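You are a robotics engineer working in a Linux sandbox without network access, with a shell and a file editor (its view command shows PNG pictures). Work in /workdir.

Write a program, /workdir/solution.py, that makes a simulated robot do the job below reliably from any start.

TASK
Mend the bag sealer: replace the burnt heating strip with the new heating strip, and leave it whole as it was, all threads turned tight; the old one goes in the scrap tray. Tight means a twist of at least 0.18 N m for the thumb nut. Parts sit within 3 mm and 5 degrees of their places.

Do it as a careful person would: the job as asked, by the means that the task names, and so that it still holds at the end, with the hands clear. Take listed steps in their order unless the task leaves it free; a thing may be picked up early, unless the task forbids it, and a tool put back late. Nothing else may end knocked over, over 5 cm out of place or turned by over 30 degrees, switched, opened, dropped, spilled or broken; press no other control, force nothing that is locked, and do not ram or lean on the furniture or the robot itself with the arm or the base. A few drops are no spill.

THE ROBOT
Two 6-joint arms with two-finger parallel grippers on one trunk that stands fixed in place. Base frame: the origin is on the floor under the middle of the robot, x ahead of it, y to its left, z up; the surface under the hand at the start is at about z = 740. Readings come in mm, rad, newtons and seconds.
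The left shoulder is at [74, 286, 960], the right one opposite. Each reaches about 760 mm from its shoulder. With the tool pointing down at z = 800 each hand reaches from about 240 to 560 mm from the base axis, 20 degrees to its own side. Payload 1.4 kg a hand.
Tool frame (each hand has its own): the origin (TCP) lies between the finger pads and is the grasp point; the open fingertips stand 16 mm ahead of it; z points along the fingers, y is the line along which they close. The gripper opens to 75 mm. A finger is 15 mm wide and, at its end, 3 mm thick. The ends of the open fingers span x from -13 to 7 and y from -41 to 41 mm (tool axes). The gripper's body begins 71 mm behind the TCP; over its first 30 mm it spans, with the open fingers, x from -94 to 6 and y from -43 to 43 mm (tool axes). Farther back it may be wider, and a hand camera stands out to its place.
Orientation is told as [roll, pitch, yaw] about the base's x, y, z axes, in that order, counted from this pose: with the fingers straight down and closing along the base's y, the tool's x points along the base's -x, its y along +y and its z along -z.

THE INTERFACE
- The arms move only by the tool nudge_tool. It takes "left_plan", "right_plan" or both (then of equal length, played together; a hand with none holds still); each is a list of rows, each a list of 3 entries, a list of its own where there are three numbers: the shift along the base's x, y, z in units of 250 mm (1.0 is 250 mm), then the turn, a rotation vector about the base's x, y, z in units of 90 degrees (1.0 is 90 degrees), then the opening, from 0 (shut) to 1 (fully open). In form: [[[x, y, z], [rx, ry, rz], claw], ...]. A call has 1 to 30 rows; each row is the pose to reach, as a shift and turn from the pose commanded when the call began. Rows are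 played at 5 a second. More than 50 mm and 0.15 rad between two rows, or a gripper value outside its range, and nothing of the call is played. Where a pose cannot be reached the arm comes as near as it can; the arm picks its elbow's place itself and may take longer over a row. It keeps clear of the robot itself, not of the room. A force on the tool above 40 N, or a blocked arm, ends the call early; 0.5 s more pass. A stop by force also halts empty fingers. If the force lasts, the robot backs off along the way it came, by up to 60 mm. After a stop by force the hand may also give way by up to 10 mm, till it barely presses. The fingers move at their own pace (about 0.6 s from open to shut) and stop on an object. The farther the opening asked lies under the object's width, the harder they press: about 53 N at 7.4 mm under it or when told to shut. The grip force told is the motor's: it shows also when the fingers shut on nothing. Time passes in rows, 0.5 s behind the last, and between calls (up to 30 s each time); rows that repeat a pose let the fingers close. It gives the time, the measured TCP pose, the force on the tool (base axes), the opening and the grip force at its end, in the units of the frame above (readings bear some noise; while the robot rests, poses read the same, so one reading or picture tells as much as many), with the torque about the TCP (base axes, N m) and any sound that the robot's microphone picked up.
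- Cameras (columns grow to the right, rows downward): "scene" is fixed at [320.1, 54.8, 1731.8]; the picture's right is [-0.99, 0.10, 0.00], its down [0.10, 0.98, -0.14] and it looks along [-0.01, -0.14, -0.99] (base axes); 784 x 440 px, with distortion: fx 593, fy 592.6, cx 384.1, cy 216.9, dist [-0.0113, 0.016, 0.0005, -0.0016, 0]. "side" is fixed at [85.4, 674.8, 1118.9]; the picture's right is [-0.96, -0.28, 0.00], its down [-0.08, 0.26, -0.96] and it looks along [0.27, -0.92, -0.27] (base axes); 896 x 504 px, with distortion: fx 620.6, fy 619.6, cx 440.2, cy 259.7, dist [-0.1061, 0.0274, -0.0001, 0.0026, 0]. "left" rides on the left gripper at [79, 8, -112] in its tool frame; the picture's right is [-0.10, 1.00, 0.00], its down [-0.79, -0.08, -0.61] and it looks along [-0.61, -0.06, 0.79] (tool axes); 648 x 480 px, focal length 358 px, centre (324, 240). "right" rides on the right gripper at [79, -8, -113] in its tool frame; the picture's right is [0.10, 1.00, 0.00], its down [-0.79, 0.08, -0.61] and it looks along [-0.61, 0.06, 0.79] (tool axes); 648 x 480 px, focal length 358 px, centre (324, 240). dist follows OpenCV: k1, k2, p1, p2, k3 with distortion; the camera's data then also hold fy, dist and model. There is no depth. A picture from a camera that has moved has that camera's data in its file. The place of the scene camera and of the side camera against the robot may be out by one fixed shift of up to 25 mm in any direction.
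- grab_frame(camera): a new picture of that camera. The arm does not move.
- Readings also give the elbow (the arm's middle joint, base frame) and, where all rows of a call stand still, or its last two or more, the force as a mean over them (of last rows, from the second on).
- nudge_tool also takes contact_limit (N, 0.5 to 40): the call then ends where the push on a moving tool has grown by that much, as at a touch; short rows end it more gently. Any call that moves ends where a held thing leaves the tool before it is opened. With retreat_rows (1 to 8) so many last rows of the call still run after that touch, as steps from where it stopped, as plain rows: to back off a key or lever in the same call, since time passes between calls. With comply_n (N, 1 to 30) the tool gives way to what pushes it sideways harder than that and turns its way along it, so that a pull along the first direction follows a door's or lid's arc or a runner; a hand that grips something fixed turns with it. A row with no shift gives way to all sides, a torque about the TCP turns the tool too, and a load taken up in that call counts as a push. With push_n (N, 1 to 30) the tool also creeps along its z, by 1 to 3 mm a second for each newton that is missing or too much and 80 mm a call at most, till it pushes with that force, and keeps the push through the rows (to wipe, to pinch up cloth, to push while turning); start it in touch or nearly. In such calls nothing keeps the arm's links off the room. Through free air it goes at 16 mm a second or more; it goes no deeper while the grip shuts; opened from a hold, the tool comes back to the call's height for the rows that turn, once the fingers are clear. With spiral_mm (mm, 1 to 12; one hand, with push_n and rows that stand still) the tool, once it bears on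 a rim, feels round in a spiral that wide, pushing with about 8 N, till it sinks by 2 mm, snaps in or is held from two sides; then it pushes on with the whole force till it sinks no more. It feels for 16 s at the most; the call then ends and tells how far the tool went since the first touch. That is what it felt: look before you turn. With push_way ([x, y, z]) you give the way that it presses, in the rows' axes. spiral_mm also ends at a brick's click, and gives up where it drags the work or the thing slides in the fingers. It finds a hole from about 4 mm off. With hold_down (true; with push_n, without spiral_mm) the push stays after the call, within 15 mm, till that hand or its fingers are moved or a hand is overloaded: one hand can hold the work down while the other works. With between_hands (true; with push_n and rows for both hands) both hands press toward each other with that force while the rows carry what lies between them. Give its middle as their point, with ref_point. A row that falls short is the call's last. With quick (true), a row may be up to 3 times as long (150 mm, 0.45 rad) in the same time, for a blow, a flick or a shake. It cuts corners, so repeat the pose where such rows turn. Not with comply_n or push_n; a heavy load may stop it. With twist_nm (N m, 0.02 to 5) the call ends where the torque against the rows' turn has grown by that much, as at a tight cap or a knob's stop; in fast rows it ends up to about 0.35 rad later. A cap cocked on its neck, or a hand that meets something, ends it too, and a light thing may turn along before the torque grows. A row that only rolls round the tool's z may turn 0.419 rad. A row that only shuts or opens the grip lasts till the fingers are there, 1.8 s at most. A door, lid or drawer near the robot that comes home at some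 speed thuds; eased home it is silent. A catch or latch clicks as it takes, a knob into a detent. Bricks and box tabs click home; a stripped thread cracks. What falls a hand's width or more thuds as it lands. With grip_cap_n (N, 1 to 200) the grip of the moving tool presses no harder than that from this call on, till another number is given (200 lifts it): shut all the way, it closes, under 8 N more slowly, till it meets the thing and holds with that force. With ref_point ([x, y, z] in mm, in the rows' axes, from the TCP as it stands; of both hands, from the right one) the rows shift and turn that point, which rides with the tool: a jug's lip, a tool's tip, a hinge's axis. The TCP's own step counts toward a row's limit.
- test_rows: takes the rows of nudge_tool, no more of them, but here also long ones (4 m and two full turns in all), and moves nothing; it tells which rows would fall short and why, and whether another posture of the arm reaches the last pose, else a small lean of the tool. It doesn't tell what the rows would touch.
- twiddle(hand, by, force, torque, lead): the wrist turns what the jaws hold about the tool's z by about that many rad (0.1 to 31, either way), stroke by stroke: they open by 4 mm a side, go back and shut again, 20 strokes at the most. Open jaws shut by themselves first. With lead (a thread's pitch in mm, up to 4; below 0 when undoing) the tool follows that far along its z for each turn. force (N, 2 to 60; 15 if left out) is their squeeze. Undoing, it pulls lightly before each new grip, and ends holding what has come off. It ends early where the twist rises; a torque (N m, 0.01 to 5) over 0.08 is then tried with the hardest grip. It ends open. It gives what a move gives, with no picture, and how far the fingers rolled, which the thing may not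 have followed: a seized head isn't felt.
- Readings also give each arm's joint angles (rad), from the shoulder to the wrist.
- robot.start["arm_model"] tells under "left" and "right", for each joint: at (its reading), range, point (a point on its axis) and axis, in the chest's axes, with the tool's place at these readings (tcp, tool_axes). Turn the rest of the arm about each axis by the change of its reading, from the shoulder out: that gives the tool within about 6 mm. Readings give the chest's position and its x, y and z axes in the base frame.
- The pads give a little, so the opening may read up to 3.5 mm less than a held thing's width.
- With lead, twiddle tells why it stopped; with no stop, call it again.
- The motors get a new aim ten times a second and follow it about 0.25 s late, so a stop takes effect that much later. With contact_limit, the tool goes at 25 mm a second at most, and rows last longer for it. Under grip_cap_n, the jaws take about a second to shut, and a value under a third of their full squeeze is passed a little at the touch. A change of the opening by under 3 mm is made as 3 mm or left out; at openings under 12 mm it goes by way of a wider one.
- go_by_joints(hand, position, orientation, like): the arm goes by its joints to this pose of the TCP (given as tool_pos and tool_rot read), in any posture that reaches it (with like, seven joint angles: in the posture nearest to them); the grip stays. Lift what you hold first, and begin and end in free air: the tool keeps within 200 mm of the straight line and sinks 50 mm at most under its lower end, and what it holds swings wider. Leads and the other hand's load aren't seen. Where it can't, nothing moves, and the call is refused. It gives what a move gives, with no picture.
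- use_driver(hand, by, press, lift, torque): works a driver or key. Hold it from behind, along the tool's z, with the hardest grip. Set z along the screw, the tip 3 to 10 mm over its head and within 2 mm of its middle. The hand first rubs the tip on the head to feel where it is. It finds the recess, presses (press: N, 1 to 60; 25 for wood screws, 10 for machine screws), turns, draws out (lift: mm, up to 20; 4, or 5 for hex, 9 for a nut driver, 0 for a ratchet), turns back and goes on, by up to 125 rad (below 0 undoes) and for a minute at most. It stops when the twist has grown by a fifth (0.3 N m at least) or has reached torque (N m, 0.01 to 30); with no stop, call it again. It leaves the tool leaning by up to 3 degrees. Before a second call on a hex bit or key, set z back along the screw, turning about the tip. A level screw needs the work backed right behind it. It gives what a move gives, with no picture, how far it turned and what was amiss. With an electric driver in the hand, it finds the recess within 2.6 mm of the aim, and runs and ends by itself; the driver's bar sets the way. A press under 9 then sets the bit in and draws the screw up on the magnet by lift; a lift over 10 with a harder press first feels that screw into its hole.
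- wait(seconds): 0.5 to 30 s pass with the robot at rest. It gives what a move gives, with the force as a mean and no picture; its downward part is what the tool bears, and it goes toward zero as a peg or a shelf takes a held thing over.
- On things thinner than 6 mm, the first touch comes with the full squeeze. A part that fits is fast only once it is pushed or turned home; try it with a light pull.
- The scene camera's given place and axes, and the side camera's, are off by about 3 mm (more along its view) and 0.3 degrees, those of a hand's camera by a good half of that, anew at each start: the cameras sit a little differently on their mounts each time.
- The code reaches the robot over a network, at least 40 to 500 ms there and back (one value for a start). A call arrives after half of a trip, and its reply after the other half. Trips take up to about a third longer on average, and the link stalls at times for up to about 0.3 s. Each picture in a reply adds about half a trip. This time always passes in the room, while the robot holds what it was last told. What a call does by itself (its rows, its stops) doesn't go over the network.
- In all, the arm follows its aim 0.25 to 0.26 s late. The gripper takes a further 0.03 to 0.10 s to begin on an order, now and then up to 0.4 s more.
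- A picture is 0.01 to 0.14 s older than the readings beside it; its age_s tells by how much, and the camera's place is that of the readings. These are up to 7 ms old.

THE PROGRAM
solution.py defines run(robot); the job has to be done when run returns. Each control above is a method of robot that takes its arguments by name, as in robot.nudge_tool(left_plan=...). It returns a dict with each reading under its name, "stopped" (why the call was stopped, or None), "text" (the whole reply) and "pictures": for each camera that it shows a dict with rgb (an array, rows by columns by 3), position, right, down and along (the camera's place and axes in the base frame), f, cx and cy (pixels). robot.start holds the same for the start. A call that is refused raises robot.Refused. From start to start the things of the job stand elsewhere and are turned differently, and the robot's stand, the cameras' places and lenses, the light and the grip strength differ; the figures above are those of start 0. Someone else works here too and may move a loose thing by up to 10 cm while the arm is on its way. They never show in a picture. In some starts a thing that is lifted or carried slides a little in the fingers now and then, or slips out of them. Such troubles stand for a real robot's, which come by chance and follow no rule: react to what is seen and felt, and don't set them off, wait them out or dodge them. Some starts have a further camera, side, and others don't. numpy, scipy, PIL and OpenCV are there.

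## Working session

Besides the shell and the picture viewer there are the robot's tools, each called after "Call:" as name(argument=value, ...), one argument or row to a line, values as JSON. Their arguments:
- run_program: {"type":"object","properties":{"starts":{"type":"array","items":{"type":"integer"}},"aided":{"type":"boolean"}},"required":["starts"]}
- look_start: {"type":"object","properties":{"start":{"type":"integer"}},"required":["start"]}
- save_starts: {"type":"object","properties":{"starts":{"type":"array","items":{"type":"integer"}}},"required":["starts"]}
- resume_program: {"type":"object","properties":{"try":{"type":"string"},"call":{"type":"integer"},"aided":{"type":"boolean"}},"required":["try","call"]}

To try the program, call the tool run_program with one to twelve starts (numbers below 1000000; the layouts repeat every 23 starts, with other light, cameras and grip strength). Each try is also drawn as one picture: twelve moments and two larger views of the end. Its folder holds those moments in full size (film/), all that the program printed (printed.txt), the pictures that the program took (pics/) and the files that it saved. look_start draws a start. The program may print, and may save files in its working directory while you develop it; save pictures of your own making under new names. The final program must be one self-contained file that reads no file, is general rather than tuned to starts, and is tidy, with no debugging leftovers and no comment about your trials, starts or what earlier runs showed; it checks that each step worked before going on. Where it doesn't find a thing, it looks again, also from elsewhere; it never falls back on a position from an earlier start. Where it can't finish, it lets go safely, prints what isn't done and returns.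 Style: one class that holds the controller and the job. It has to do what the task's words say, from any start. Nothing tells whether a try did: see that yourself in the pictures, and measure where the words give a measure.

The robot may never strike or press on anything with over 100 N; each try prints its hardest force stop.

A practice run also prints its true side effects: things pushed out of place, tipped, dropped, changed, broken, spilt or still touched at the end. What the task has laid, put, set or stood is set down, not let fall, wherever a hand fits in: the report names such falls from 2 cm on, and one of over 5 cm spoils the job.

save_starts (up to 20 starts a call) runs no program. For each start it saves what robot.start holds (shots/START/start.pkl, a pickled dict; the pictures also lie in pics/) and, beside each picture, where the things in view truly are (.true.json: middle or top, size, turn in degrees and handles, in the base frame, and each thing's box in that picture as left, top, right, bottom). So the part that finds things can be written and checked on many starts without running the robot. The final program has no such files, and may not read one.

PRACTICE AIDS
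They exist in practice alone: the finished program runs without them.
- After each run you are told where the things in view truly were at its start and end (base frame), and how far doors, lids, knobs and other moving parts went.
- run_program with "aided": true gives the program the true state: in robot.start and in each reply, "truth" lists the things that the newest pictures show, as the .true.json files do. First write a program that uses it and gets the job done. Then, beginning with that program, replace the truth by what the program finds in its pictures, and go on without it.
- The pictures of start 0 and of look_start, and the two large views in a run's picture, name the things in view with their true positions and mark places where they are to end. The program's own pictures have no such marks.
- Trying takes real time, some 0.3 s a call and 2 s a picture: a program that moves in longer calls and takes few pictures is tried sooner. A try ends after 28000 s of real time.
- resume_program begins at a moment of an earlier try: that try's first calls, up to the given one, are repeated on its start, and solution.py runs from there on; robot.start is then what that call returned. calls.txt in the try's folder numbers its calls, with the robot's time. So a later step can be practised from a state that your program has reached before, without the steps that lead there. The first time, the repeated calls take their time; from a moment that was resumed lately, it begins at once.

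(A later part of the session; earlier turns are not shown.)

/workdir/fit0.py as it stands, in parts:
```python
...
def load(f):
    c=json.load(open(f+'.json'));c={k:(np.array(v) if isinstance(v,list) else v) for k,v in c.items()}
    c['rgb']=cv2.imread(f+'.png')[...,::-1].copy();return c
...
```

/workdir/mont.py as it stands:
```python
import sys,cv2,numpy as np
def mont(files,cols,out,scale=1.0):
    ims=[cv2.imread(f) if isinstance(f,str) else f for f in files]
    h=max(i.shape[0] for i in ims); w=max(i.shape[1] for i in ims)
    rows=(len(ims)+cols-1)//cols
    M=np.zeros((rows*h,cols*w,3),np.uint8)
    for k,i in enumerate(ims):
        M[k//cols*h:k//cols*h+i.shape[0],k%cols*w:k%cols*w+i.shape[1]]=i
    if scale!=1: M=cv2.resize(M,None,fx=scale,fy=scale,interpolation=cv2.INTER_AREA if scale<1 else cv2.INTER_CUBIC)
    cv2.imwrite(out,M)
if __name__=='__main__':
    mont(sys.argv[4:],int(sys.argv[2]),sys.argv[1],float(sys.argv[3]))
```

View /workdir/v/a.png

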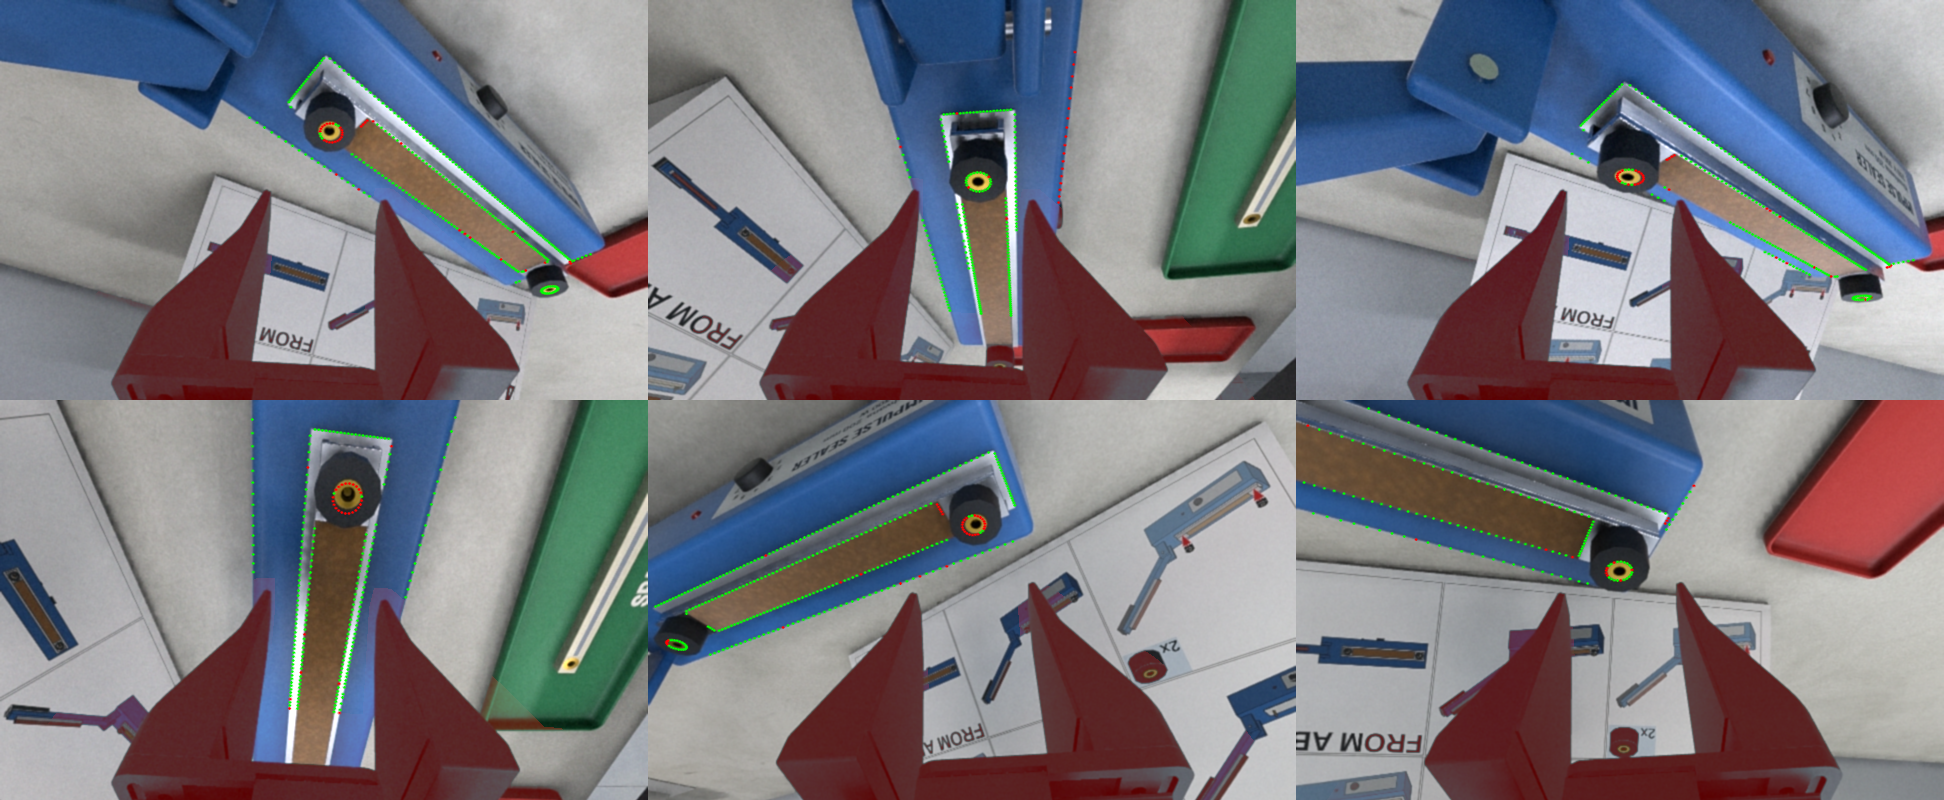

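```bash
cd /workdir && ls && cat src/a_vision.py
```

```text
crop.py
dev.py
dims.py
e1.py
e2.py
e3.py
e4.py
e5.py
e6.py
fit0.py
kin.py
lib0.py
mont.py
pics
runs
shots
solution.py
src
start0
summ.py
t1.pkl
t1.py
v
vis0.py
"""Replace the heating strip of an impulse bag sealer with two soft arms.

Poses are 4 x 4 matrices in the base frame, in mm. A part's own frame lies in the
middle of its top face, x along the part; the sealer's lies on its rail, x away from
the hinge.
"""
from types import SimpleNamespace

import cv2
import numpy as np
from scipy.spatial.transform import Rotation

DEG = np.pi / 180
UP = np.array([0.0, 0.0, 1.0])

# Sizes of the things.
TABLE = 740.0
RAIL = 77.0                  # the sealer's rail over the table
STUD_X, STUD_TOP = 108.0, 22.0
PITCH = 0.8

# Weights of red, green and blue that are higher inside an edge than outside it.
METAL, BLUE, BRASS, BROWN = (1, 0, -0.5), (-1, 0, 1), (0.5, 0.5, -1), (1, 0, -1)
LIGHT, DARK = (0.5, 0.3, 0.2), (-0.3, -0.4, -0.3)

DIM = dict(ra=127., rb=17., ba=93., bb=11.5, bz=12., hw=42., hf=132., hr=188., hz=-2., rr=5., ring=5.5, nz=26., st=22., sr=2.5, nr=12.75)

# ---------------------------------------------------------------- geometry

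def turn(vector):
    return Rotation.from_rotvec(vector).as_matrix()


def turn_of(matrix):
    return Rotation.from_matrix(matrix).as_rotvec()


def frame(point=(0, 0, 0), axes=None):
    pose = np.eye(4)
    pose[:3, 3] = point
    if axes is not None:
        pose[:3, :3] = axes
    return pose


def flat(point, yaw):
    return frame(point, turn([0, 0, yaw]))


def inv(pose):
    return frame(-pose[:3, :3].T @ pose[:3, 3], pose[:3, :3].T)


def at(pose, points):
    return np.asarray(points, float) @ pose[:3, :3].T + pose[:3, 3]


def yaw_of(pose):
    return np.arctan2(pose[1, 0], pose[0, 0])


def wrap(angle):
    return (angle + np.pi) % (2 * np.pi) - np.pi


def ramp(value, low, high):
    return np.clip((value - low) / (high - low), 0, 1).astype(np.float32)


def box(xs, ys, zs):
    return np.array([(x, y, z) for x in xs for y in ys for z in zs], float)


def drum(x, radius, zs):
    return np.array([(x + radius * np.cos(a), radius * np.sin(a), z)
                     for a in np.arange(12) * 30 * DEG for z in zs])


# ---------------------------------------------------------------- pictures

def make_view(picture):
    """A picture with its colour cast and brightness evened out, and its camera."""
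    rgb = np.asarray(picture["rgb"], np.float32)
    some = rgb[::4, ::4].reshape(-1, 3)
    some = some[(np.ptp(some, axis=1) < 0.25 * some.max(1)) & (some.max(1) < 245)]
    grey = np.median(some[some.sum(1) >= np.median(some.sum(1))], axis=0)
    axes = np.column_stack([picture["right"], picture["down"], picture["along"]])
    return SimpleNamespace(
        rgb=cv2.GaussianBlur(rgb * (160 / grey).astype(np.float32), (0, 0), 0.7),
        pose=frame(picture["position"], Rotation.from_matrix(axes).as_matrix()),
        focal=np.array([picture["f"], picture.get("fy", picture["f"])]),
        centre=np.array([picture["cx"], picture["cy"]]) + CENTRE,
        dist=picture.get("dist"), blind=np.zeros(rgb.shape[:2], np.uint8))

CENTRE = -0.5

def project(view, points):
    local = at(inv(view.pose), points)
    xy = local[..., :2] / np.maximum(local[..., 2:], 1.0)
    if view.dist is not None:
        k1, k2, p1, p2, k3 = view.dist
        xy = np.clip(xy, -1.3, 1.3)
        x, y, r2 = xy[..., 0], xy[..., 1], (xy ** 2).sum(-1)
        gain = 1 + k1 * r2 + k2 * r2 ** 2 + k3 * r2 ** 3
        xy = np.stack([x * gain + 2 * p1 * x * y + p2 * (r2 + 2 * x * x),
                       y * gain + 2 * p2 * x * y + p1 * (r2 + 2 * y * y)], -1)
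    return view.centre + view.focal * xy


def sample(image, pixels, outside=0, how=cv2.INTER_LINEAR):
    pixels = np.clip(pixels, -99, 9999).astype(np.float32)
    return cv2.remap(image, pixels[..., 0], pixels[..., 1], how, borderValue=(outside,) * 3)


def shade(view, hulls, margin=2):
    """The view's blind pixels, with those that the given convex bodies cover."""
    mask = np.zeros_like(view.blind)
    for points in hulls:
        corners = np.clip(project(view, points), -9999, 9999).round().astype(np.int32)
        cv2.fillConvexPoly(mask, cv2.convexHull(corners), 1)
    return view.blind | cv2.dilate(mask, np.ones((2 * margin + 1,) * 2, np.uint8))


def finger_hulls(width):
    """Points around each finger and the gripper's body, in the tool frame."""
    finger = np.array([(7, 0, 16), (-3, 0, 16), (7, 3, 16), (-3, 3, 16), (-55, 0, -32), (-55, 14, -32),
                       (7, 0, -60), (7, 38, -58), (7, 30, -36), (-60, 0, -60), (-60, 38, -58)], float)
    finger[:, 1] += width / 2
    return [finger, finger * (1, -1, 1), box((-94, 8), (-62, 62), (-90, -52))]


def colours(rgb):
    """How much each pixel looks like each material, from 0 to 1."""
    r, g, b = np.moveaxis(rgb, -1, 0)
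    red, yellow = (r - g) / (r + 10), (g - b) / (g + 10)
    light = (r + g + b) / 3
    grey = ramp(np.ptp(rgb, axis=-1) / (light + 25), 0.3, 0.18)
    return dict(
        blue=ramp((b - r) / (b + 10), 0.22, 0.42) * ramp(b - g, 0, 10),
        red=ramp(red, 0.36, 0.48),
        green=ramp((g - r) / (g + 10), 0.2, 0.35) * ramp(g - b, 0, 10),
        brown=ramp(red, 0.1, 0.2) * ramp(red, 0.48, 0.4) * ramp(yellow, 0.1, 0.2),
        brass=ramp(yellow, 0.2, 0.4) * ramp(red, 0.3, 0.22) * ramp(red, -0.08, 0.0),
        dark=ramp(light, 115, 85) * grey,
        pale=ramp(light, 85, 125) * grey,
        light=(light / 160).astype(np.float32))


def top_view(view, height, middle, half, cell):
    """The level plane at that height seen from above: places, colours, and what is seen."""
    xs, ys = (m + np.arange(-h, h + 1e-6, cell) for m, h in zip(middle, np.broadcast_to(half, 2)))
    places = np.stack([*np.meshgrid(xs, ys, indexing="ij"), np.full((len(xs), len(ys)), height)], -1)
    pixels = project(view, places)
    return places, sample(view.rgb, pixels), sample(view.blind, pixels, 1, cv2.INTER_NEAREST) == 0


def search(view, pattern, height, middle, half, yaws, cell):
    """Where a flat pattern fits best: its pose and its score, from 0 to 1.

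    A pattern lists (colour, weight, zone); a zone tells which (x, y) belong to it.
    """
    size = pattern["size"] // cell * cell
    places, rgb, seen = top_view(view, height, middle[:2], np.add(half, size), cell)
    maps = {name: value * seen for name, value in colours(rgb).items()}
    u, v = np.meshgrid(*[np.arange(-size, size + 1e-6, cell)] * 2, indexing="ij")
    best = (None, -np.inf)
    for yaw in yaws:
        x, y = u * np.cos(yaw) + v * np.sin(yaw), v * np.cos(yaw) - u * np.sin(yaw)
        kernels = {}
        for name, weight, zone in pattern["zones"]:
            inside = zone(x, y)
            kernels[name] = kernels.get(name, 0) + inside * np.float32(weight / max(inside.sum(), 1))
        score = sum(cv2.matchTemplate(maps[name], kernel, cv2.TM_CCORR) for name, kernel in kernels.items())
        i, j = np.unravel_index(score.argmax(), score.shape)
        if score[i, j] > best[1]:
            best = flat(places[i + len(u) // 2, j + len(u) // 2], yaw), float(score[i, j])
    return best


def patch(x0, x1, half):
    return lambda x, y: (x >= x0) & (x <= x1) & (abs(y) <= half)


def border(inner, outer):
    return lambda x, y: outer(x, y) & ~inner(x, y)


SEALER = dict(size=190, zones=[
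    ("blue", 0.7, border(patch(-127, 140, 17), patch(-145, 130, 32))),
    ("blue", 0.15, patch(-145, -127, 20)), ("blue", 0.15, patch(-185, -145, 35)),
    ("blue", -0.7, patch(-127, 127, 17)), ("blue", -0.15, patch(-127, -110, 17)),
    ("blue", -0.15, patch(140, 165, 40))])


# ---------------------------------------------------------------- fitting a model's edges

def line(start, end, colour, step=3.0, radius=0.0):
    """Edge samples (point, tangent, colour, radius); seen from above, the inside is on the left."""
    start, end = np.array(start, float), np.array(end, float)
    length = np.linalg.norm(end - start)
    count = max(2, int(length / step))
    return np.array([[*start + (end - start) * (i + 0.5) / count, *(end - start) / length, *colour, radius]
                     for i in range(count)])


def outline(a, b, z, colour):
    return np.vstack([line((1 - a, -b, z), (a - 1, -b, z), colour), line((a, 1 - b, z), (a, b - 1, z), colour, 1.5),
                      line((a - 1, b, z), (1 - a, b, z), colour), line((-a, b - 1, z), (-a, 1 - b, z), colour, 1.5)])


def ring(x, z, radius, colour, count=24):
    return np.array([[x + radius * np.cos(a), radius * np.sin(a), z, -np.sin(a), np.cos(a), 0, *colour, 0]
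                     for a in np.arange(count) * 2 * np.pi / count])


def find_edges(view, edges, pose, reach):
    """For each edge sample: its pixel, its normal, how far along that the edge is, and how sharp."""
    points = at(pose, edges[:, :3])
    pixels = project(view, points)
    along = project(view, points + 0.5 * edges[:, 3:6] @ pose[:3, :3].T) - pixels
    along /= np.linalg.norm(along, axis=1, keepdims=True) + 1e-9
    normal = along[:, ::-1] * (-1, 1)
    bulge = edges[:, 9] * view.focal[0] / np.maximum(at(inv(view.pose), points)[:, 2], 1.0)
    pixels = pixels + normal * bulge[:, None]
    steps = np.arange(-reach - 1.5, reach + 1.6, 0.5)
    across = pixels[:, None] + normal[:, None] * steps[:, None]
    profile = sum(sample(view.rgb, across + k * along[:, None], how=cv2.INTER_CUBIC) for k in (-1, 0, 1)) / 3
    value = (profile * edges[:, None, 6:9]).sum(-1)
    fall, steps = value[:, :-2] - value[:, 2:], steps[1:-1]
    rows = np.arange(len(edges))
    peak = 1 + np.argmax((fall * np.exp(-0.3 * (steps / reach) ** 2))[:, 1:-1], axis=1)
    before, top, after = (fall[rows, peak + k] for k in (-1, 0, 1))
    offset = steps[peak] + 0.25 * np.clip((before - after) / np.minimum(before - 2 * top + after, -1e-6), -2, 2)
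    inside = np.all((pixels > reach + 3) & (pixels < np.array(view.blind.shape[::-1]) - reach - 4), axis=1)
    return pixels, normal, offset, np.where(top >= np.maximum(before, after) - 0.3, top, 0), inside


def fit(view, model, guess, spread, about=None, reaches=(9, 6, 4, 3, 2, 2), prior=None):
    """Move a model till its edges lie on the picture's.

    model(pose) lists (edges, convex bodies that may hide them). spread holds how far the
    pose may be off: three shifts and three turns in its own axes, about the given point.
    """
    pivot = frame((0, 0, 0) if about is None else about)
    spread, change = np.array(spread, float), np.zeros(6)

    def moved(change):
        return guess @ pivot @ frame(change[:3], turn(change[3:])) @ inv(pivot)

    for reach in reaches:
        pose, groups = moved(change), model(moved(change))
        edges = np.vstack([group for group, _ in groups])
        pixels, normal, offset, sharp, shown = find_edges(view, edges, pose, reach)
        first = 0
        for group, hulls in groups:
            mask = shade(view, [at(pose, hull) for hull in hulls])
            shown[first:first + len(group)] &= sample(mask, pixels[None, first:first + len(group)], 1, cv2.INTER_NEAREST)[0] == 0
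            first += len(group)

        def across(change):
            return (project(view, at(moved(change), edges[:, :3])) * normal).sum(1)

        goal = across(change) + offset
        slopes = np.column_stack([(across(change + 1e-4 * e) - goal + offset) / 1e-4 for e in np.eye(6)])
        for softness in (0.6, 0.3, 0.2, 0.2):
            miss = across(change) - goal
            weight = shown * ramp(sharp, 3, 10) / (1 + (miss / (softness * reach)) ** 2) ** 2 / (0.25 * reach) ** 2
            stiffness = slopes.T @ (slopes * weight[:, None]) + np.diag(spread ** -2)
            change = change - np.linalg.solve(stiffness, slopes.T @ (weight * miss) + change / spread ** 2)
    miss = across(change) - goal
    good = shown & (sharp > 4) & (abs(miss) < 0.8)
    return SimpleNamespace(pose=moved(change), count=int(good.sum()), share=good.sum() / max(shown.sum(), 1),
                           doubt=np.sqrt(np.diag(np.linalg.inv(stiffness))),
                           change=change, pixels=pixels, good=good, shown=shown, miss=miss, edges=edges, sharp=sharp)


def sealer_model(view, stack, nuts, hiding=()):
    """The sealer's edges. stack: the bar that lies on top, if any; nuts: each end's nut top, or None."""
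    def model(pose):
        d = SimpleNamespace(**DIM)
        eye = at(inv(pose), view.pose[:3, 3])
        others = [at(inv(pose), hull) for hull in hiding]
        tall = [drum(end * STUD_X, 13.5, (top - 14, top)) if top else drum(end * STUD_X, 3, (0, STUD_TOP))
                for end, top in nuts.items()]
        bar = {None: [], "strip": [box((-119, 119), (-8, 8), (0, 9))], "cover": [box((-124, 124), (-13, 13), (1, 12))]}[stack]
        hinge = [box((-195, -150), (-25, 25), (0, 50))]
        groups = [(outline(d.ra, d.rb, 0, METAL), others + tall + bar)]
        z, w = d.hz - d.rr, d.hw - d.rr
        rims = [line((-150, -w, z), (120, -w, z), BLUE, 5, d.rr)] if eye[1] > -d.hw - 25 else []
        rims += [line((120, w, z), (-150, w, z), BLUE, 5, d.rr)] if eye[1] < d.hw + 25 else []
        rims = [r for r in rims if abs(eye[1]) < d.hw or r[0, 1] * eye[1] < 0]
        rims += [line((d.hf - d.rr, -32, z), (d.hf - d.rr, 32, z), BLUE, 3, d.rr)] if eye[0] < d.hf else []
        groups.append((np.vstack(rims), others + tall + bar + hinge))
        for end, top in nuts.items():
            x, foot = end * STUD_X, {None: 1, "strip": 11, "cover": 14}[stack]
            if top:
                groups.append((ring(x, top + d.nz - 26, d.ring, BRASS), others))
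            else:
                groups.append((np.vstack([line((x, 0, foot), (x, 0, d.st - 1), BRASS, 1.2, d.sr),
                                          line((x, 0, d.st - 1), (x, 0, foot), BRASS, 1.2, d.sr)]), others))
        if stack == "cover" and BAND:
            groups.append((outline(d.ba, d.bb, d.bz, BROWN), others + tall))
        return groups
    return model
BAND = True
```

```bash
cd /workdir && cat lib0.py && cat dev.py && cat t1.py && ls runs | head -50
```

```text
import pickle, time
import numpy as np, cv2
from scipy.spatial.transform import Rotation as Rot
R0=np.diag([-1.,1,-1])
def rpy(r,p,y): return Rot.from_euler('xyz',[r,p,y]).as_matrix()@R0
def rv(v): return Rot.from_rotvec(v).as_matrix()
def lg(R): return Rot.from_matrix(R).as_rotvec()
D=np.pi/180
class B:
    def __init__(s,robot):
        s.r=robot; s.st=robot.start; s.claw={h:1.0 if s.st[h+'_grip_width']>70 else 0.0 for h in('left','right')}; s.log=[]
    def pos(s,h): return np.array(s.st[h+'_tool_pos'],float)
    def rot(s,h): return rpy(*s.st[h+'_tool_rot'])
    def call(s,name,**kw):
        t=time.time()
        out=getattr(s.r,name)(**kw)
        if 'time' in out and 'left_tool_pos' in out: s.st=out
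        s.log.append((name,kw,{k:v for k,v in out.items()}))
        return out
    def show(s,h,tag=''):
        st=s.st
        print(tag,'t=%.1f'%st['time'],h,st[h+'_tool_pos'],np.round(np.array(st[h+'_tool_rot'])/D,1).tolist(),'F',st[h+'_force'],'M',st[h+'_moment'],'w',st[h+'_grip_width'],st[h+'_finger_force'],'stop',st['stopped'])
    def rel(s,h,d=(0,0,0),w=(0,0,0),claw=None,step=35,hold=1,astep=0.13,**kw):
        d=np.array(d,float); w=np.array(w,float)
        if claw is not None: s.claw[h]=claw
        n=max(1,int(np.ceil(max(np.linalg.norm(d)/step,np.linalg.norm(w)/astep))))
        k=int(np.ceil((n+hold)/30))
        if k>1:
            for i in range(k): o=s.rel(h,d/k,w/k,None,step,hold,astep,**kw)
            return o
        rows=[[(d*min(i,n)/n/250).tolist(),(w*min(i,n)/n/(np.pi/2)).tolist(),s.claw[h]] for i in range(1,n+1+hold)]
        return s.call('nudge_tool',**{h+'_plan':rows},**kw)
    def go(s,h,p,R=None,claw=None,it=1,**kw):
        for i in range(it):
            o=s.rel(h,np.array(p)-s.pos(h),lg(R@s.rot(h).T) if R is not None else (0,0,0),claw,**kw)
        return o
    def pic(s,cam):
        o=s.call('grab_frame',camera=cam)
        return o['pictures'][cam]
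    def save(s):
        pickle.dump(s.log,open('log.pkl','wb'))
    def things(s,name):
        return [t for t in s.r.start['truth'] if t['name']==name and 'centre' in t]
def proj(c,p):
    d=np.array(p,float)-c['position']; z=d@c['along']
    return np.array([c['cx']+c['f']*(d@c['right'])/z,c['cy']+c['f']*(d@c['down'])/z])
def hit(c,uv,z):
    d=np.array(c['along'])+np.array(c['right'])*(uv[0]-c['cx'])/c['f']+np.array(c['down'])*(uv[1]-c['cy'])/c['f']
    return np.array(c['position'])+d*(z-c['position'][2])/d[2]
def brass(c,p,rad=45):
    im=cv2.GaussianBlur(c['rgb'].astype(np.float32),(0,0),0.8)
    r,g,bl=im[...,0],im[...,1],im[...,2]
    m=((g-bl)>0.33*g)&(g>0.72*r)&(g<1.02*r)&(g>45)
    n,lab,st,ce=cv2.connectedComponentsWithStats(m.astype(np.uint8))
    u=proj(c,p); best=None
    for i in range(1,n):
        if st[i,4]<40 or st[i,4]>1500: continue
        pts=np.column_stack(np.nonzero(lab==i))[:,::-1].astype(np.int32)
        h=cv2.convexHull(pts); M=cv2.moments(h); cc=np.array([M['m10'],M['m01']])/M['m00']
        d=np.linalg.norm(cc-u)
        if d<rad and (best is None or st[i,4]>best[0]): best=(st[i,4],cc)
    return hit(c,best[1],p[2])
def extra(o):
    keep=[l for l in o['text'].split('\n') if not l.startswith(('left_','right_','chest','time'))]
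    print('   >>',keep)
def brass(c,p,rad=45):
    im=cv2.GaussianBlur(c['rgb'].astype(np.float32),(0,0),0.8)
    r,g,bl=im[...,0],im[...,1],im[...,2]
    m=((g-bl)>0.38*g)&(g>0.76*r)&(g<1.02*r)&(g>45)
    n,lab,st,ce=cv2.connectedComponentsWithStats(m.astype(np.uint8))
    u=proj(c,p); best=None
    for i in range(1,n):
        if st[i,4]<60 or st[i,4]>900: continue
        pts=np.column_stack(np.nonzero(lab==i))[:,::-1].astype(np.int32)
        h=cv2.convexHull(pts); M=cv2.moments(h); cc=np.array([M['m10'],M['m01']])/M['m00']
        d=np.linalg.norm(cc-u)
        if d<rad and (best is None or d<best[0]): best=(d,cc)
    return hit(c,best[1],p[2])
def ik(h,p,R):
    s=1 if h=='left' else -1
    z=R[:,2]; W=np.array(p)-166.4*z-43.8*R[:,0]-[60,300*s,960]
    az=np.arctan2(W[1],W[0]); e=np.array([np.cos(az),np.sin(az),0]); n=np.array([-e[1],e[0],0])
    pit=np.arctan2(z@e,z[2])%(2*np.pi); lat=np.arcsin(z@n)
    r=W@e-20-74*np.sin(pit); u=W[2]-74*np.cos(pit); L=np.hypot(r,u)
    c=(L*L-264**2-252.2**2)/(2*264*252.2)
    if c>1: return None
    b=np.arccos(c); q1=np.arctan2(r,u)-np.arctan2(252.2*np.sin(b),264+252.2*np.cos(b)); q3=b+0.2402
    a5=np.cos(pit)*e-np.sin(pit)*np.array([0,0,1.])
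    roll=np.arctan2(np.cross(a5,R[:,0])@z,a5@R[:,0])
    return np.array([az,q1,q3,pit-q1-q3,lat,roll,516.2-L])
import pickle,sys,json,glob
exec(open('src/a_vision.py').read())
from mont import mont
from kin import truth
R0=np.diag([-1.,1,-1])
def toolpose(o,h): return frame(o[h+'_tool_pos'],Rotation.from_euler('xyz',o[h+'_tool_rot']).as_matrix()@R0)
def views(run,cams=('left','right')):
    L=pickle.load(open(f'runs/{run}/log.pkl','rb'));st=None
    for i,(n,kw,o) in enumerate(L):
        if n!='grab_frame':
            if 'left_tool_pos' in o: st=o
            continue
        h=kw['camera']
        if h not in cams: continue
        v=make_view(o['pictures'][h]);v.hand=h;v.i=i+1;v.truth=o.get('truth')
        if h in('left','right'):
            v.tool=toolpose(st,h);v.q=np.array(st[h+'_joint angles']);v.width=st[h+'_grip_width']
            v.blind=shade(v,[at(v.tool,x) for x in finger_hulls(v.width)],5)
        yield v
def truesealer(s):
    T=truth(s);n=sorted([np.array(t['centre']) for t in T if t['name']=='thumb nut'],key=lambda p:p[1])
    c=(n[0]+n[1]+np.array([t['centre'] for t in T if t['name']=='strip cover'][0]))/3;d=n[1]-n[0]
    return flat((c[0],c[1],817),np.arctan2(d[1],d[0]))
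def draw(v,fs,sc=1,crop=None):
    im=np.clip(v.rgb[...,::-1]*1.1,0,255).astype('u1');im[v.blind>0,2]=np.maximum(im[v.blind>0,2],90)
    im=cv2.resize(im,None,fx=sc,fy=sc,interpolation=cv2.INTER_CUBIC)
    for f in fs:
        for p,g,s in zip((f.pixels+.5)*sc-.5,f.good,f.shown):
            if s: cv2.circle(im,(int(p[0]*16),int(p[1]*16)),12,(0,255,0) if g else (0,0,255),-1,cv2.LINE_AA,4)
    if crop: x,y,w,h=[int(k*sc) for k in crop];im=im[y:y+h,x:x+w]
    return im
exec(open('dev.py').read())
import time
ims=[];out=[]
for s in (4,8,9,13,16,17):
    S=truesealer(s)
    for v in views(f'008_start{s}'):
        if s==8 and v.i>42: continue
        t=time.time()
        G,sc=search(v,SEALER,817,S[:3,3],25,yaw_of(S)+np.arange(-10,10.1,1)*DEG,2)
        ab=at(inv(G),v.tool[:3,3])*[1,0,0]
        f=fit(v,sealer_model(v,'cover',{1:26,-1:26}),G,(5,5,5,.06,.06,.06),ab)
        out.append((s,v.i,f.pose,ab))
        if s in(4,) or f.share<.6: print(s,v.i,v.hand,round(sc,2),f.count,round(f.share,2),np.round(f.change[:3],1),np.round(f.change[3:]/DEG,1),np.round(f.doubt[3:]/DEG,2),round(time.time()-t,2))
        if s==4 and len(ims)<20: ims.append(draw(v,[f],1)[:400])
pickle.dump(out,open('t1.pkl','wb'))
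mont([ims[i] for i in(0,2,4,6,10,12)],3,'v/a.png')
003_start2
004_start2
005_start2
005_start5
006_start2
007_start2
008_start13
008_start16
008_start17
008_start4
008_start8
008_start9
```

```bash
cd /workdir && ls runs/007_start2/pics runs/008_start4/pics | head -90; cat e6.py; cat mont.py; python -c "
import json;print(json.dumps(json.load(open([f for f in __import__('glob').glob('shots/2/pics/*scene*.true.json')][0])))[:3000])"
```

```text
runs/007_start2/pics:
160_left.json
160_left.png
162_left.json
162_left.png
167_right.json
167_right.png
170_right.json
170_right.png
172_right.json
172_right.png
174_right.json
174_right.png
176_right.json
176_right.png
183_right.json
183_right.png
188_left.json
188_left.png
191_left.json
191_left.png
195_right.json
195_right.png
198_right.json
198_right.png
200_right.json
200_right.png
202_right.json
202_right.png
204_right.json
204_right.png
209_left.json
209_left.png
211_left.json
211_left.png
213_scene.json
213_scene.png
214_side.json
214_side.png

runs/008_start4/pics:
000_left.json
000_left.png
000_right.json
000_right.png
000_scene.json
000_scene.png
000_side.json
000_side.png
003_scene.json
003_scene.png
006_right.json
006_right.png
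009_right.json
009_right.png
011_right.json
011_right.png
014_right.json
014_right.png
016_right.json
016_right.png
018_right.json
018_right.png
021_right.json
021_right.png
023_right.json
023_right.png
025_right.json
025_right.png
028_right.json
028_right.png
034_left.json
034_left.png
037_left.json
037_left.png
039_left.json
039_left.png
042_left.json
042_left.png
044_left.json
044_left.png
046_left.json
046_left.png
049_left.json
049_left.png
051_left.json
051_left.png
053_left.json
053_left.png
def run(robot):
    b=B(robot)
    T=[t for t in robot.start['truth'] if 'centre' in t]
    ns=sorted([np.array(t['centre']) for t in T if t['name']=='thumb nut'],key=lambda p:p[1])
    u=(ns[1]-ns[0])/216; ya=np.arctan2(u[1],u[0]); Z=np.array([0,0,1.])
    b.go('left',[230,380,990]); b.go('right',[230,-330,990]); b.pic('scene')
    for h in('right','left'):
        s=1 if h=='left' else -1
        n=ns[1] if h=='left' else ns[0]
        az=np.arctan2(n[1]-300*s,n[0]-60); yb=ya if h=='right' else ya-np.pi
        b.go(h,[280,150*s,950],rpy(0,0,az),claw=.6)
        P=[(n+Z*70,az,15),(n+Z*35,az,15),(n+Z*35,az+.8,15),(n+Z*35,az-.8,15),(n+Z*35,az,30),(n+Z*35,az,0),(n+Z*35-s*u*45,yb,0),(n+Z*25-s*u*45,yb,0),(n+Z*35-s*u*20,yb,20),(n+Z*60-s*u*100,yb,0)]
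        if h=='right': P+=[(ns[1]+Z*40,np.arctan2(ns[1][1]+300,ns[1][0]-60),30)]
        for p,y,l in P:
            R=rpy(0,-l*D,y); q=ik(h,p,R)
            if q is None or abs(q[3])>1.5 or q[6]<4 or abs(q[5])>2: continue
            b.go(h,p,R); b.pic(h)
        b.rel(h,[-100,0,50])
        b.go(h,[230,350*s,990],rpy(0,0,0))
    b.save()
import sys,cv2,numpy as np
def mont(files,cols,out,scale=1.0):
    ims=[cv2.imread(f) if isinstance(f,str) else f for f in files]
    h=max(i.shape[0] for i in ims); w=max(i.shape[1] for i in ims)
    rows=(len(ims)+cols-1)//cols
    M=np.zeros((rows*h,cols*w,3),np.uint8)
    for k,i in enumerate(ims):
        M[k//cols*h:k//cols*h+i.shape[0],k%cols*w:k%cols*w+i.shape[1]]=i
    if scale!=1: M=cv2.resize(M,None,fx=scale,fy=scale,interpolation=cv2.INTER_AREA if scale<1 else cv2.INTER_CUBIC)
    cv2.imwrite(out,M)
if __name__=='__main__':
    mont(sys.argv[4:],int(sys.argv[2]),sys.argv[1],float(sys.argv[3]))
{"time_s": 0.0, "things": [{"name": "bag sealer", "centre": [446.0, -79.0, 803.0], "size": [320.0, 93.0, 126.0], "yaw": -88.0, "tilt": 0, "foot_top_z": [740.0, 866.0], "box": [262, 146, 366, 292]}, {"name": "new heating strip", "centre": [237.0, -75.0, 748.0], "size": [236.0, 14.0, 9.0], "yaw": -92.0, "tilt": 0, "foot_top_z": [744.0, 753.0], "box": [377, 135, 412, 203]}, {"name": "strip cover", "centre": [449.0, -51.0, 823.0], "size": [246.0, 24.0, 11.0], "yaw": -88.0, "tilt": 0, "foot_top_z": [818.0, 829.0], "box": [286, 178, 351, 282]}, {"name": "thumb nut", "centre": [445.0, 57.0, 836.0], "size": [26.0, 26.0, 14.0], "yaw": -88.0, "tilt": 0, "foot_top_z": [829.0, 843.0], "box": [336, 267, 348, 280]}, {"name": "thumb nut", "centre": [454.0, -159.0, 836.0], "size": [26.0, 26.0, 14.0], "yaw": -88.0, "tilt": 0, "foot_top_z": [829.0, 843.0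], "box": [287, 179, 300, 192]}, {"name": "burnt heating strip", "centre": [449.0, -51.0, 821.0], "size": [236.0, 14.0, 9.0], "yaw": -88.0, "tilt": 0, "foot_top_z": [817.0, 826.0]}, {"name": "scrap tray", "top": [366.0, 228.0, 744.0], "size": [314.0, 104.0], "yaw": -161.0}, {"name": "sealer arm", "centre": [461.0, -353.0, 958.0], "moves": "turns", "axis": [1.0, 0.04, 0.0], "pivot": [456.0, -224.0, 854.0], "now": 140.0, "shut_open": [0.0, 140.0], "box": [198, 30, 284, 164]}, {"name": "spares tray", "centre": [232.0, -75.0, 748.0], "size": [320.0, 110.0, 16.0], "yaw": -92.0, "tilt": 0, "foot_top_z": [740.0, 756.0], "box": [357, 111, 445, 235]}, {"name": "scrap tray", "centre": [366.0, 228.0, 748.0], "size": [320.0, 110.0, 16.0], "yaw": -161.0, "tilt": 0, "foot_top_z": [740.0, 756.0], "box": [344, 265, 476, 397]}, {"name": "bag sealer leaflet", "centre": [673.0, -18.0, 873.0], "size": [420.0, 193.0, 265.0], "yaw": -95.0, "tilt": 0, "foot_top_z": [740.0, 1005.0], "box": [139, 190, 312, 414]}]}
```

View /workdir/v/a.png

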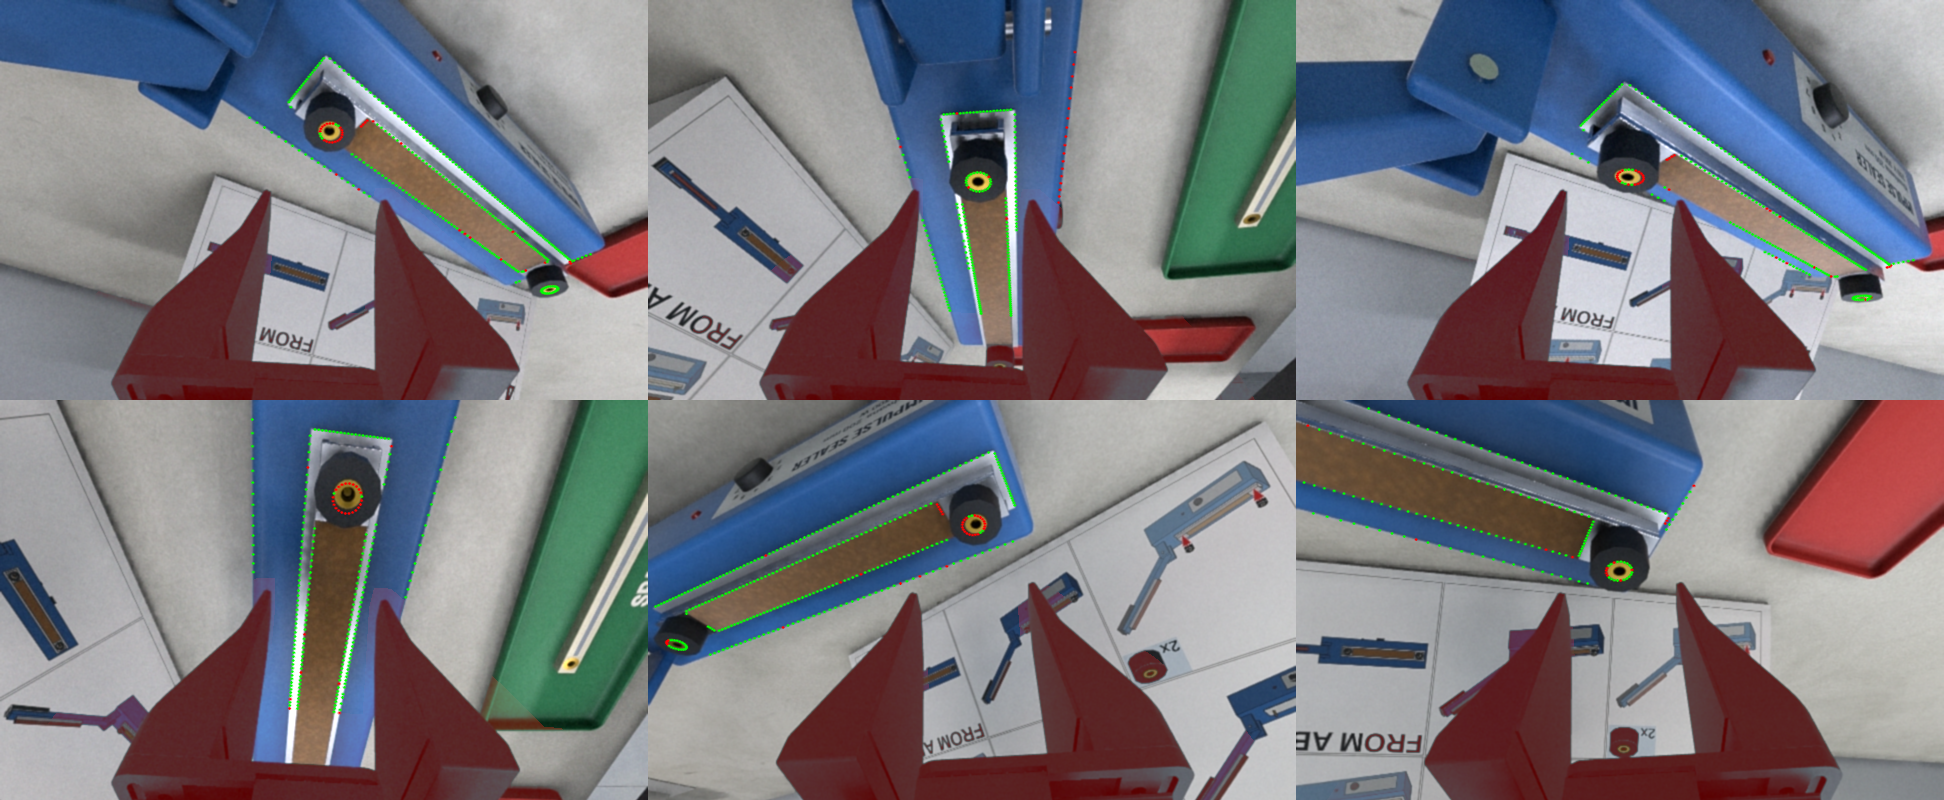

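```bash
cd /workdir && P=runs/007_start2/pics; python mont.py v/a.png 3 0.9 $P/160_left.png $P/170_right.png $P/176_right.png $P/188_left.png $P/195_right.png $P/202_right.png $P/204_right.png $P/209_left.png $P/211_left.png; cat e5.py
```

```text
def info(o,names): return [(t['name'][:5],t['centre'],t['yaw'],t['tilt']) for t in o['truth'] if t['name'] in names and 'centre' in t]
def run(robot):
    b=B(robot)
    b.claw={'left':.6,'right':.6}
    rear=np.array([453.5,-160,0.]);front=np.array([444.5,56,0.]); u=(front-rear)/216; Z=np.array([0,0,1.])
    R=rpy(0,0,92.4*D); RL=rpy(0,0,-87.6*D)
    def views(tag):
        b.go('left',front+Z*900-u*20,RL); b.go('left',front+Z*860-u*30,RL); b.pic('left')
        b.go('left',front+Z*850+[-25,0,0],rpy(0,-35*D,-10*D)); b.pic('left')
        b.go('left',[330,200,980],RL)
    views('cover')
    b.go('right',rear+Z*900+u*50,R); b.go('right',rear+Z*862+u*50,R); b.pic('right')
    b.go('right',rear+Z*836+u*50,R,it=2,step=8); b.pic('right'); b.show('right')
    b.rel('right',claw=0.1); b.show('right'); b.pic('right')
    o=b.rel('right',[0,0,25],step=3,contact_limit=10); b.show('right'); b.pic('right'); print(info(o,['strip cover','burnt heating strip']))
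    b.rel('right',[0,0,40]); b.pic('right')
    b.go('right',[345,-120,900],R); b.go('right',[345,-120,770],R)
    o=b.rel('right',[0,0,-25],step=3,contact_limit=5); b.show('right'); print(info(o,['strip cover']))
    b.rel('right',claw=0.5); b.rel('right',[0,0,40]); b.pic('right'); b.rel('right',[0,0,110])
    b.go('right',[330,-250,980],R)
    views('strip')
    b.go('right',rear+Z*900+u*50,R); b.go('right',rear+Z*862+u*50,R); b.pic('right')
    b.go('right',rear+Z*835+u*50,R,it=2,step=8); b.pic('right'); b.show('right')
    b.rel('right',claw=0.0); b.show('right'); b.pic('right')
    o=b.rel('right',[0,0,25],step=3,contact_limit=10); b.show('right'); b.pic('right'); print(info(o,['burnt heating strip']))
    b.rel('right',[0,0,40]); b.pic('right')
    b.go('right',[330,-250,980],R)
    views('bare')
    b.pic('scene');b.pic('side')
    b.save()
```

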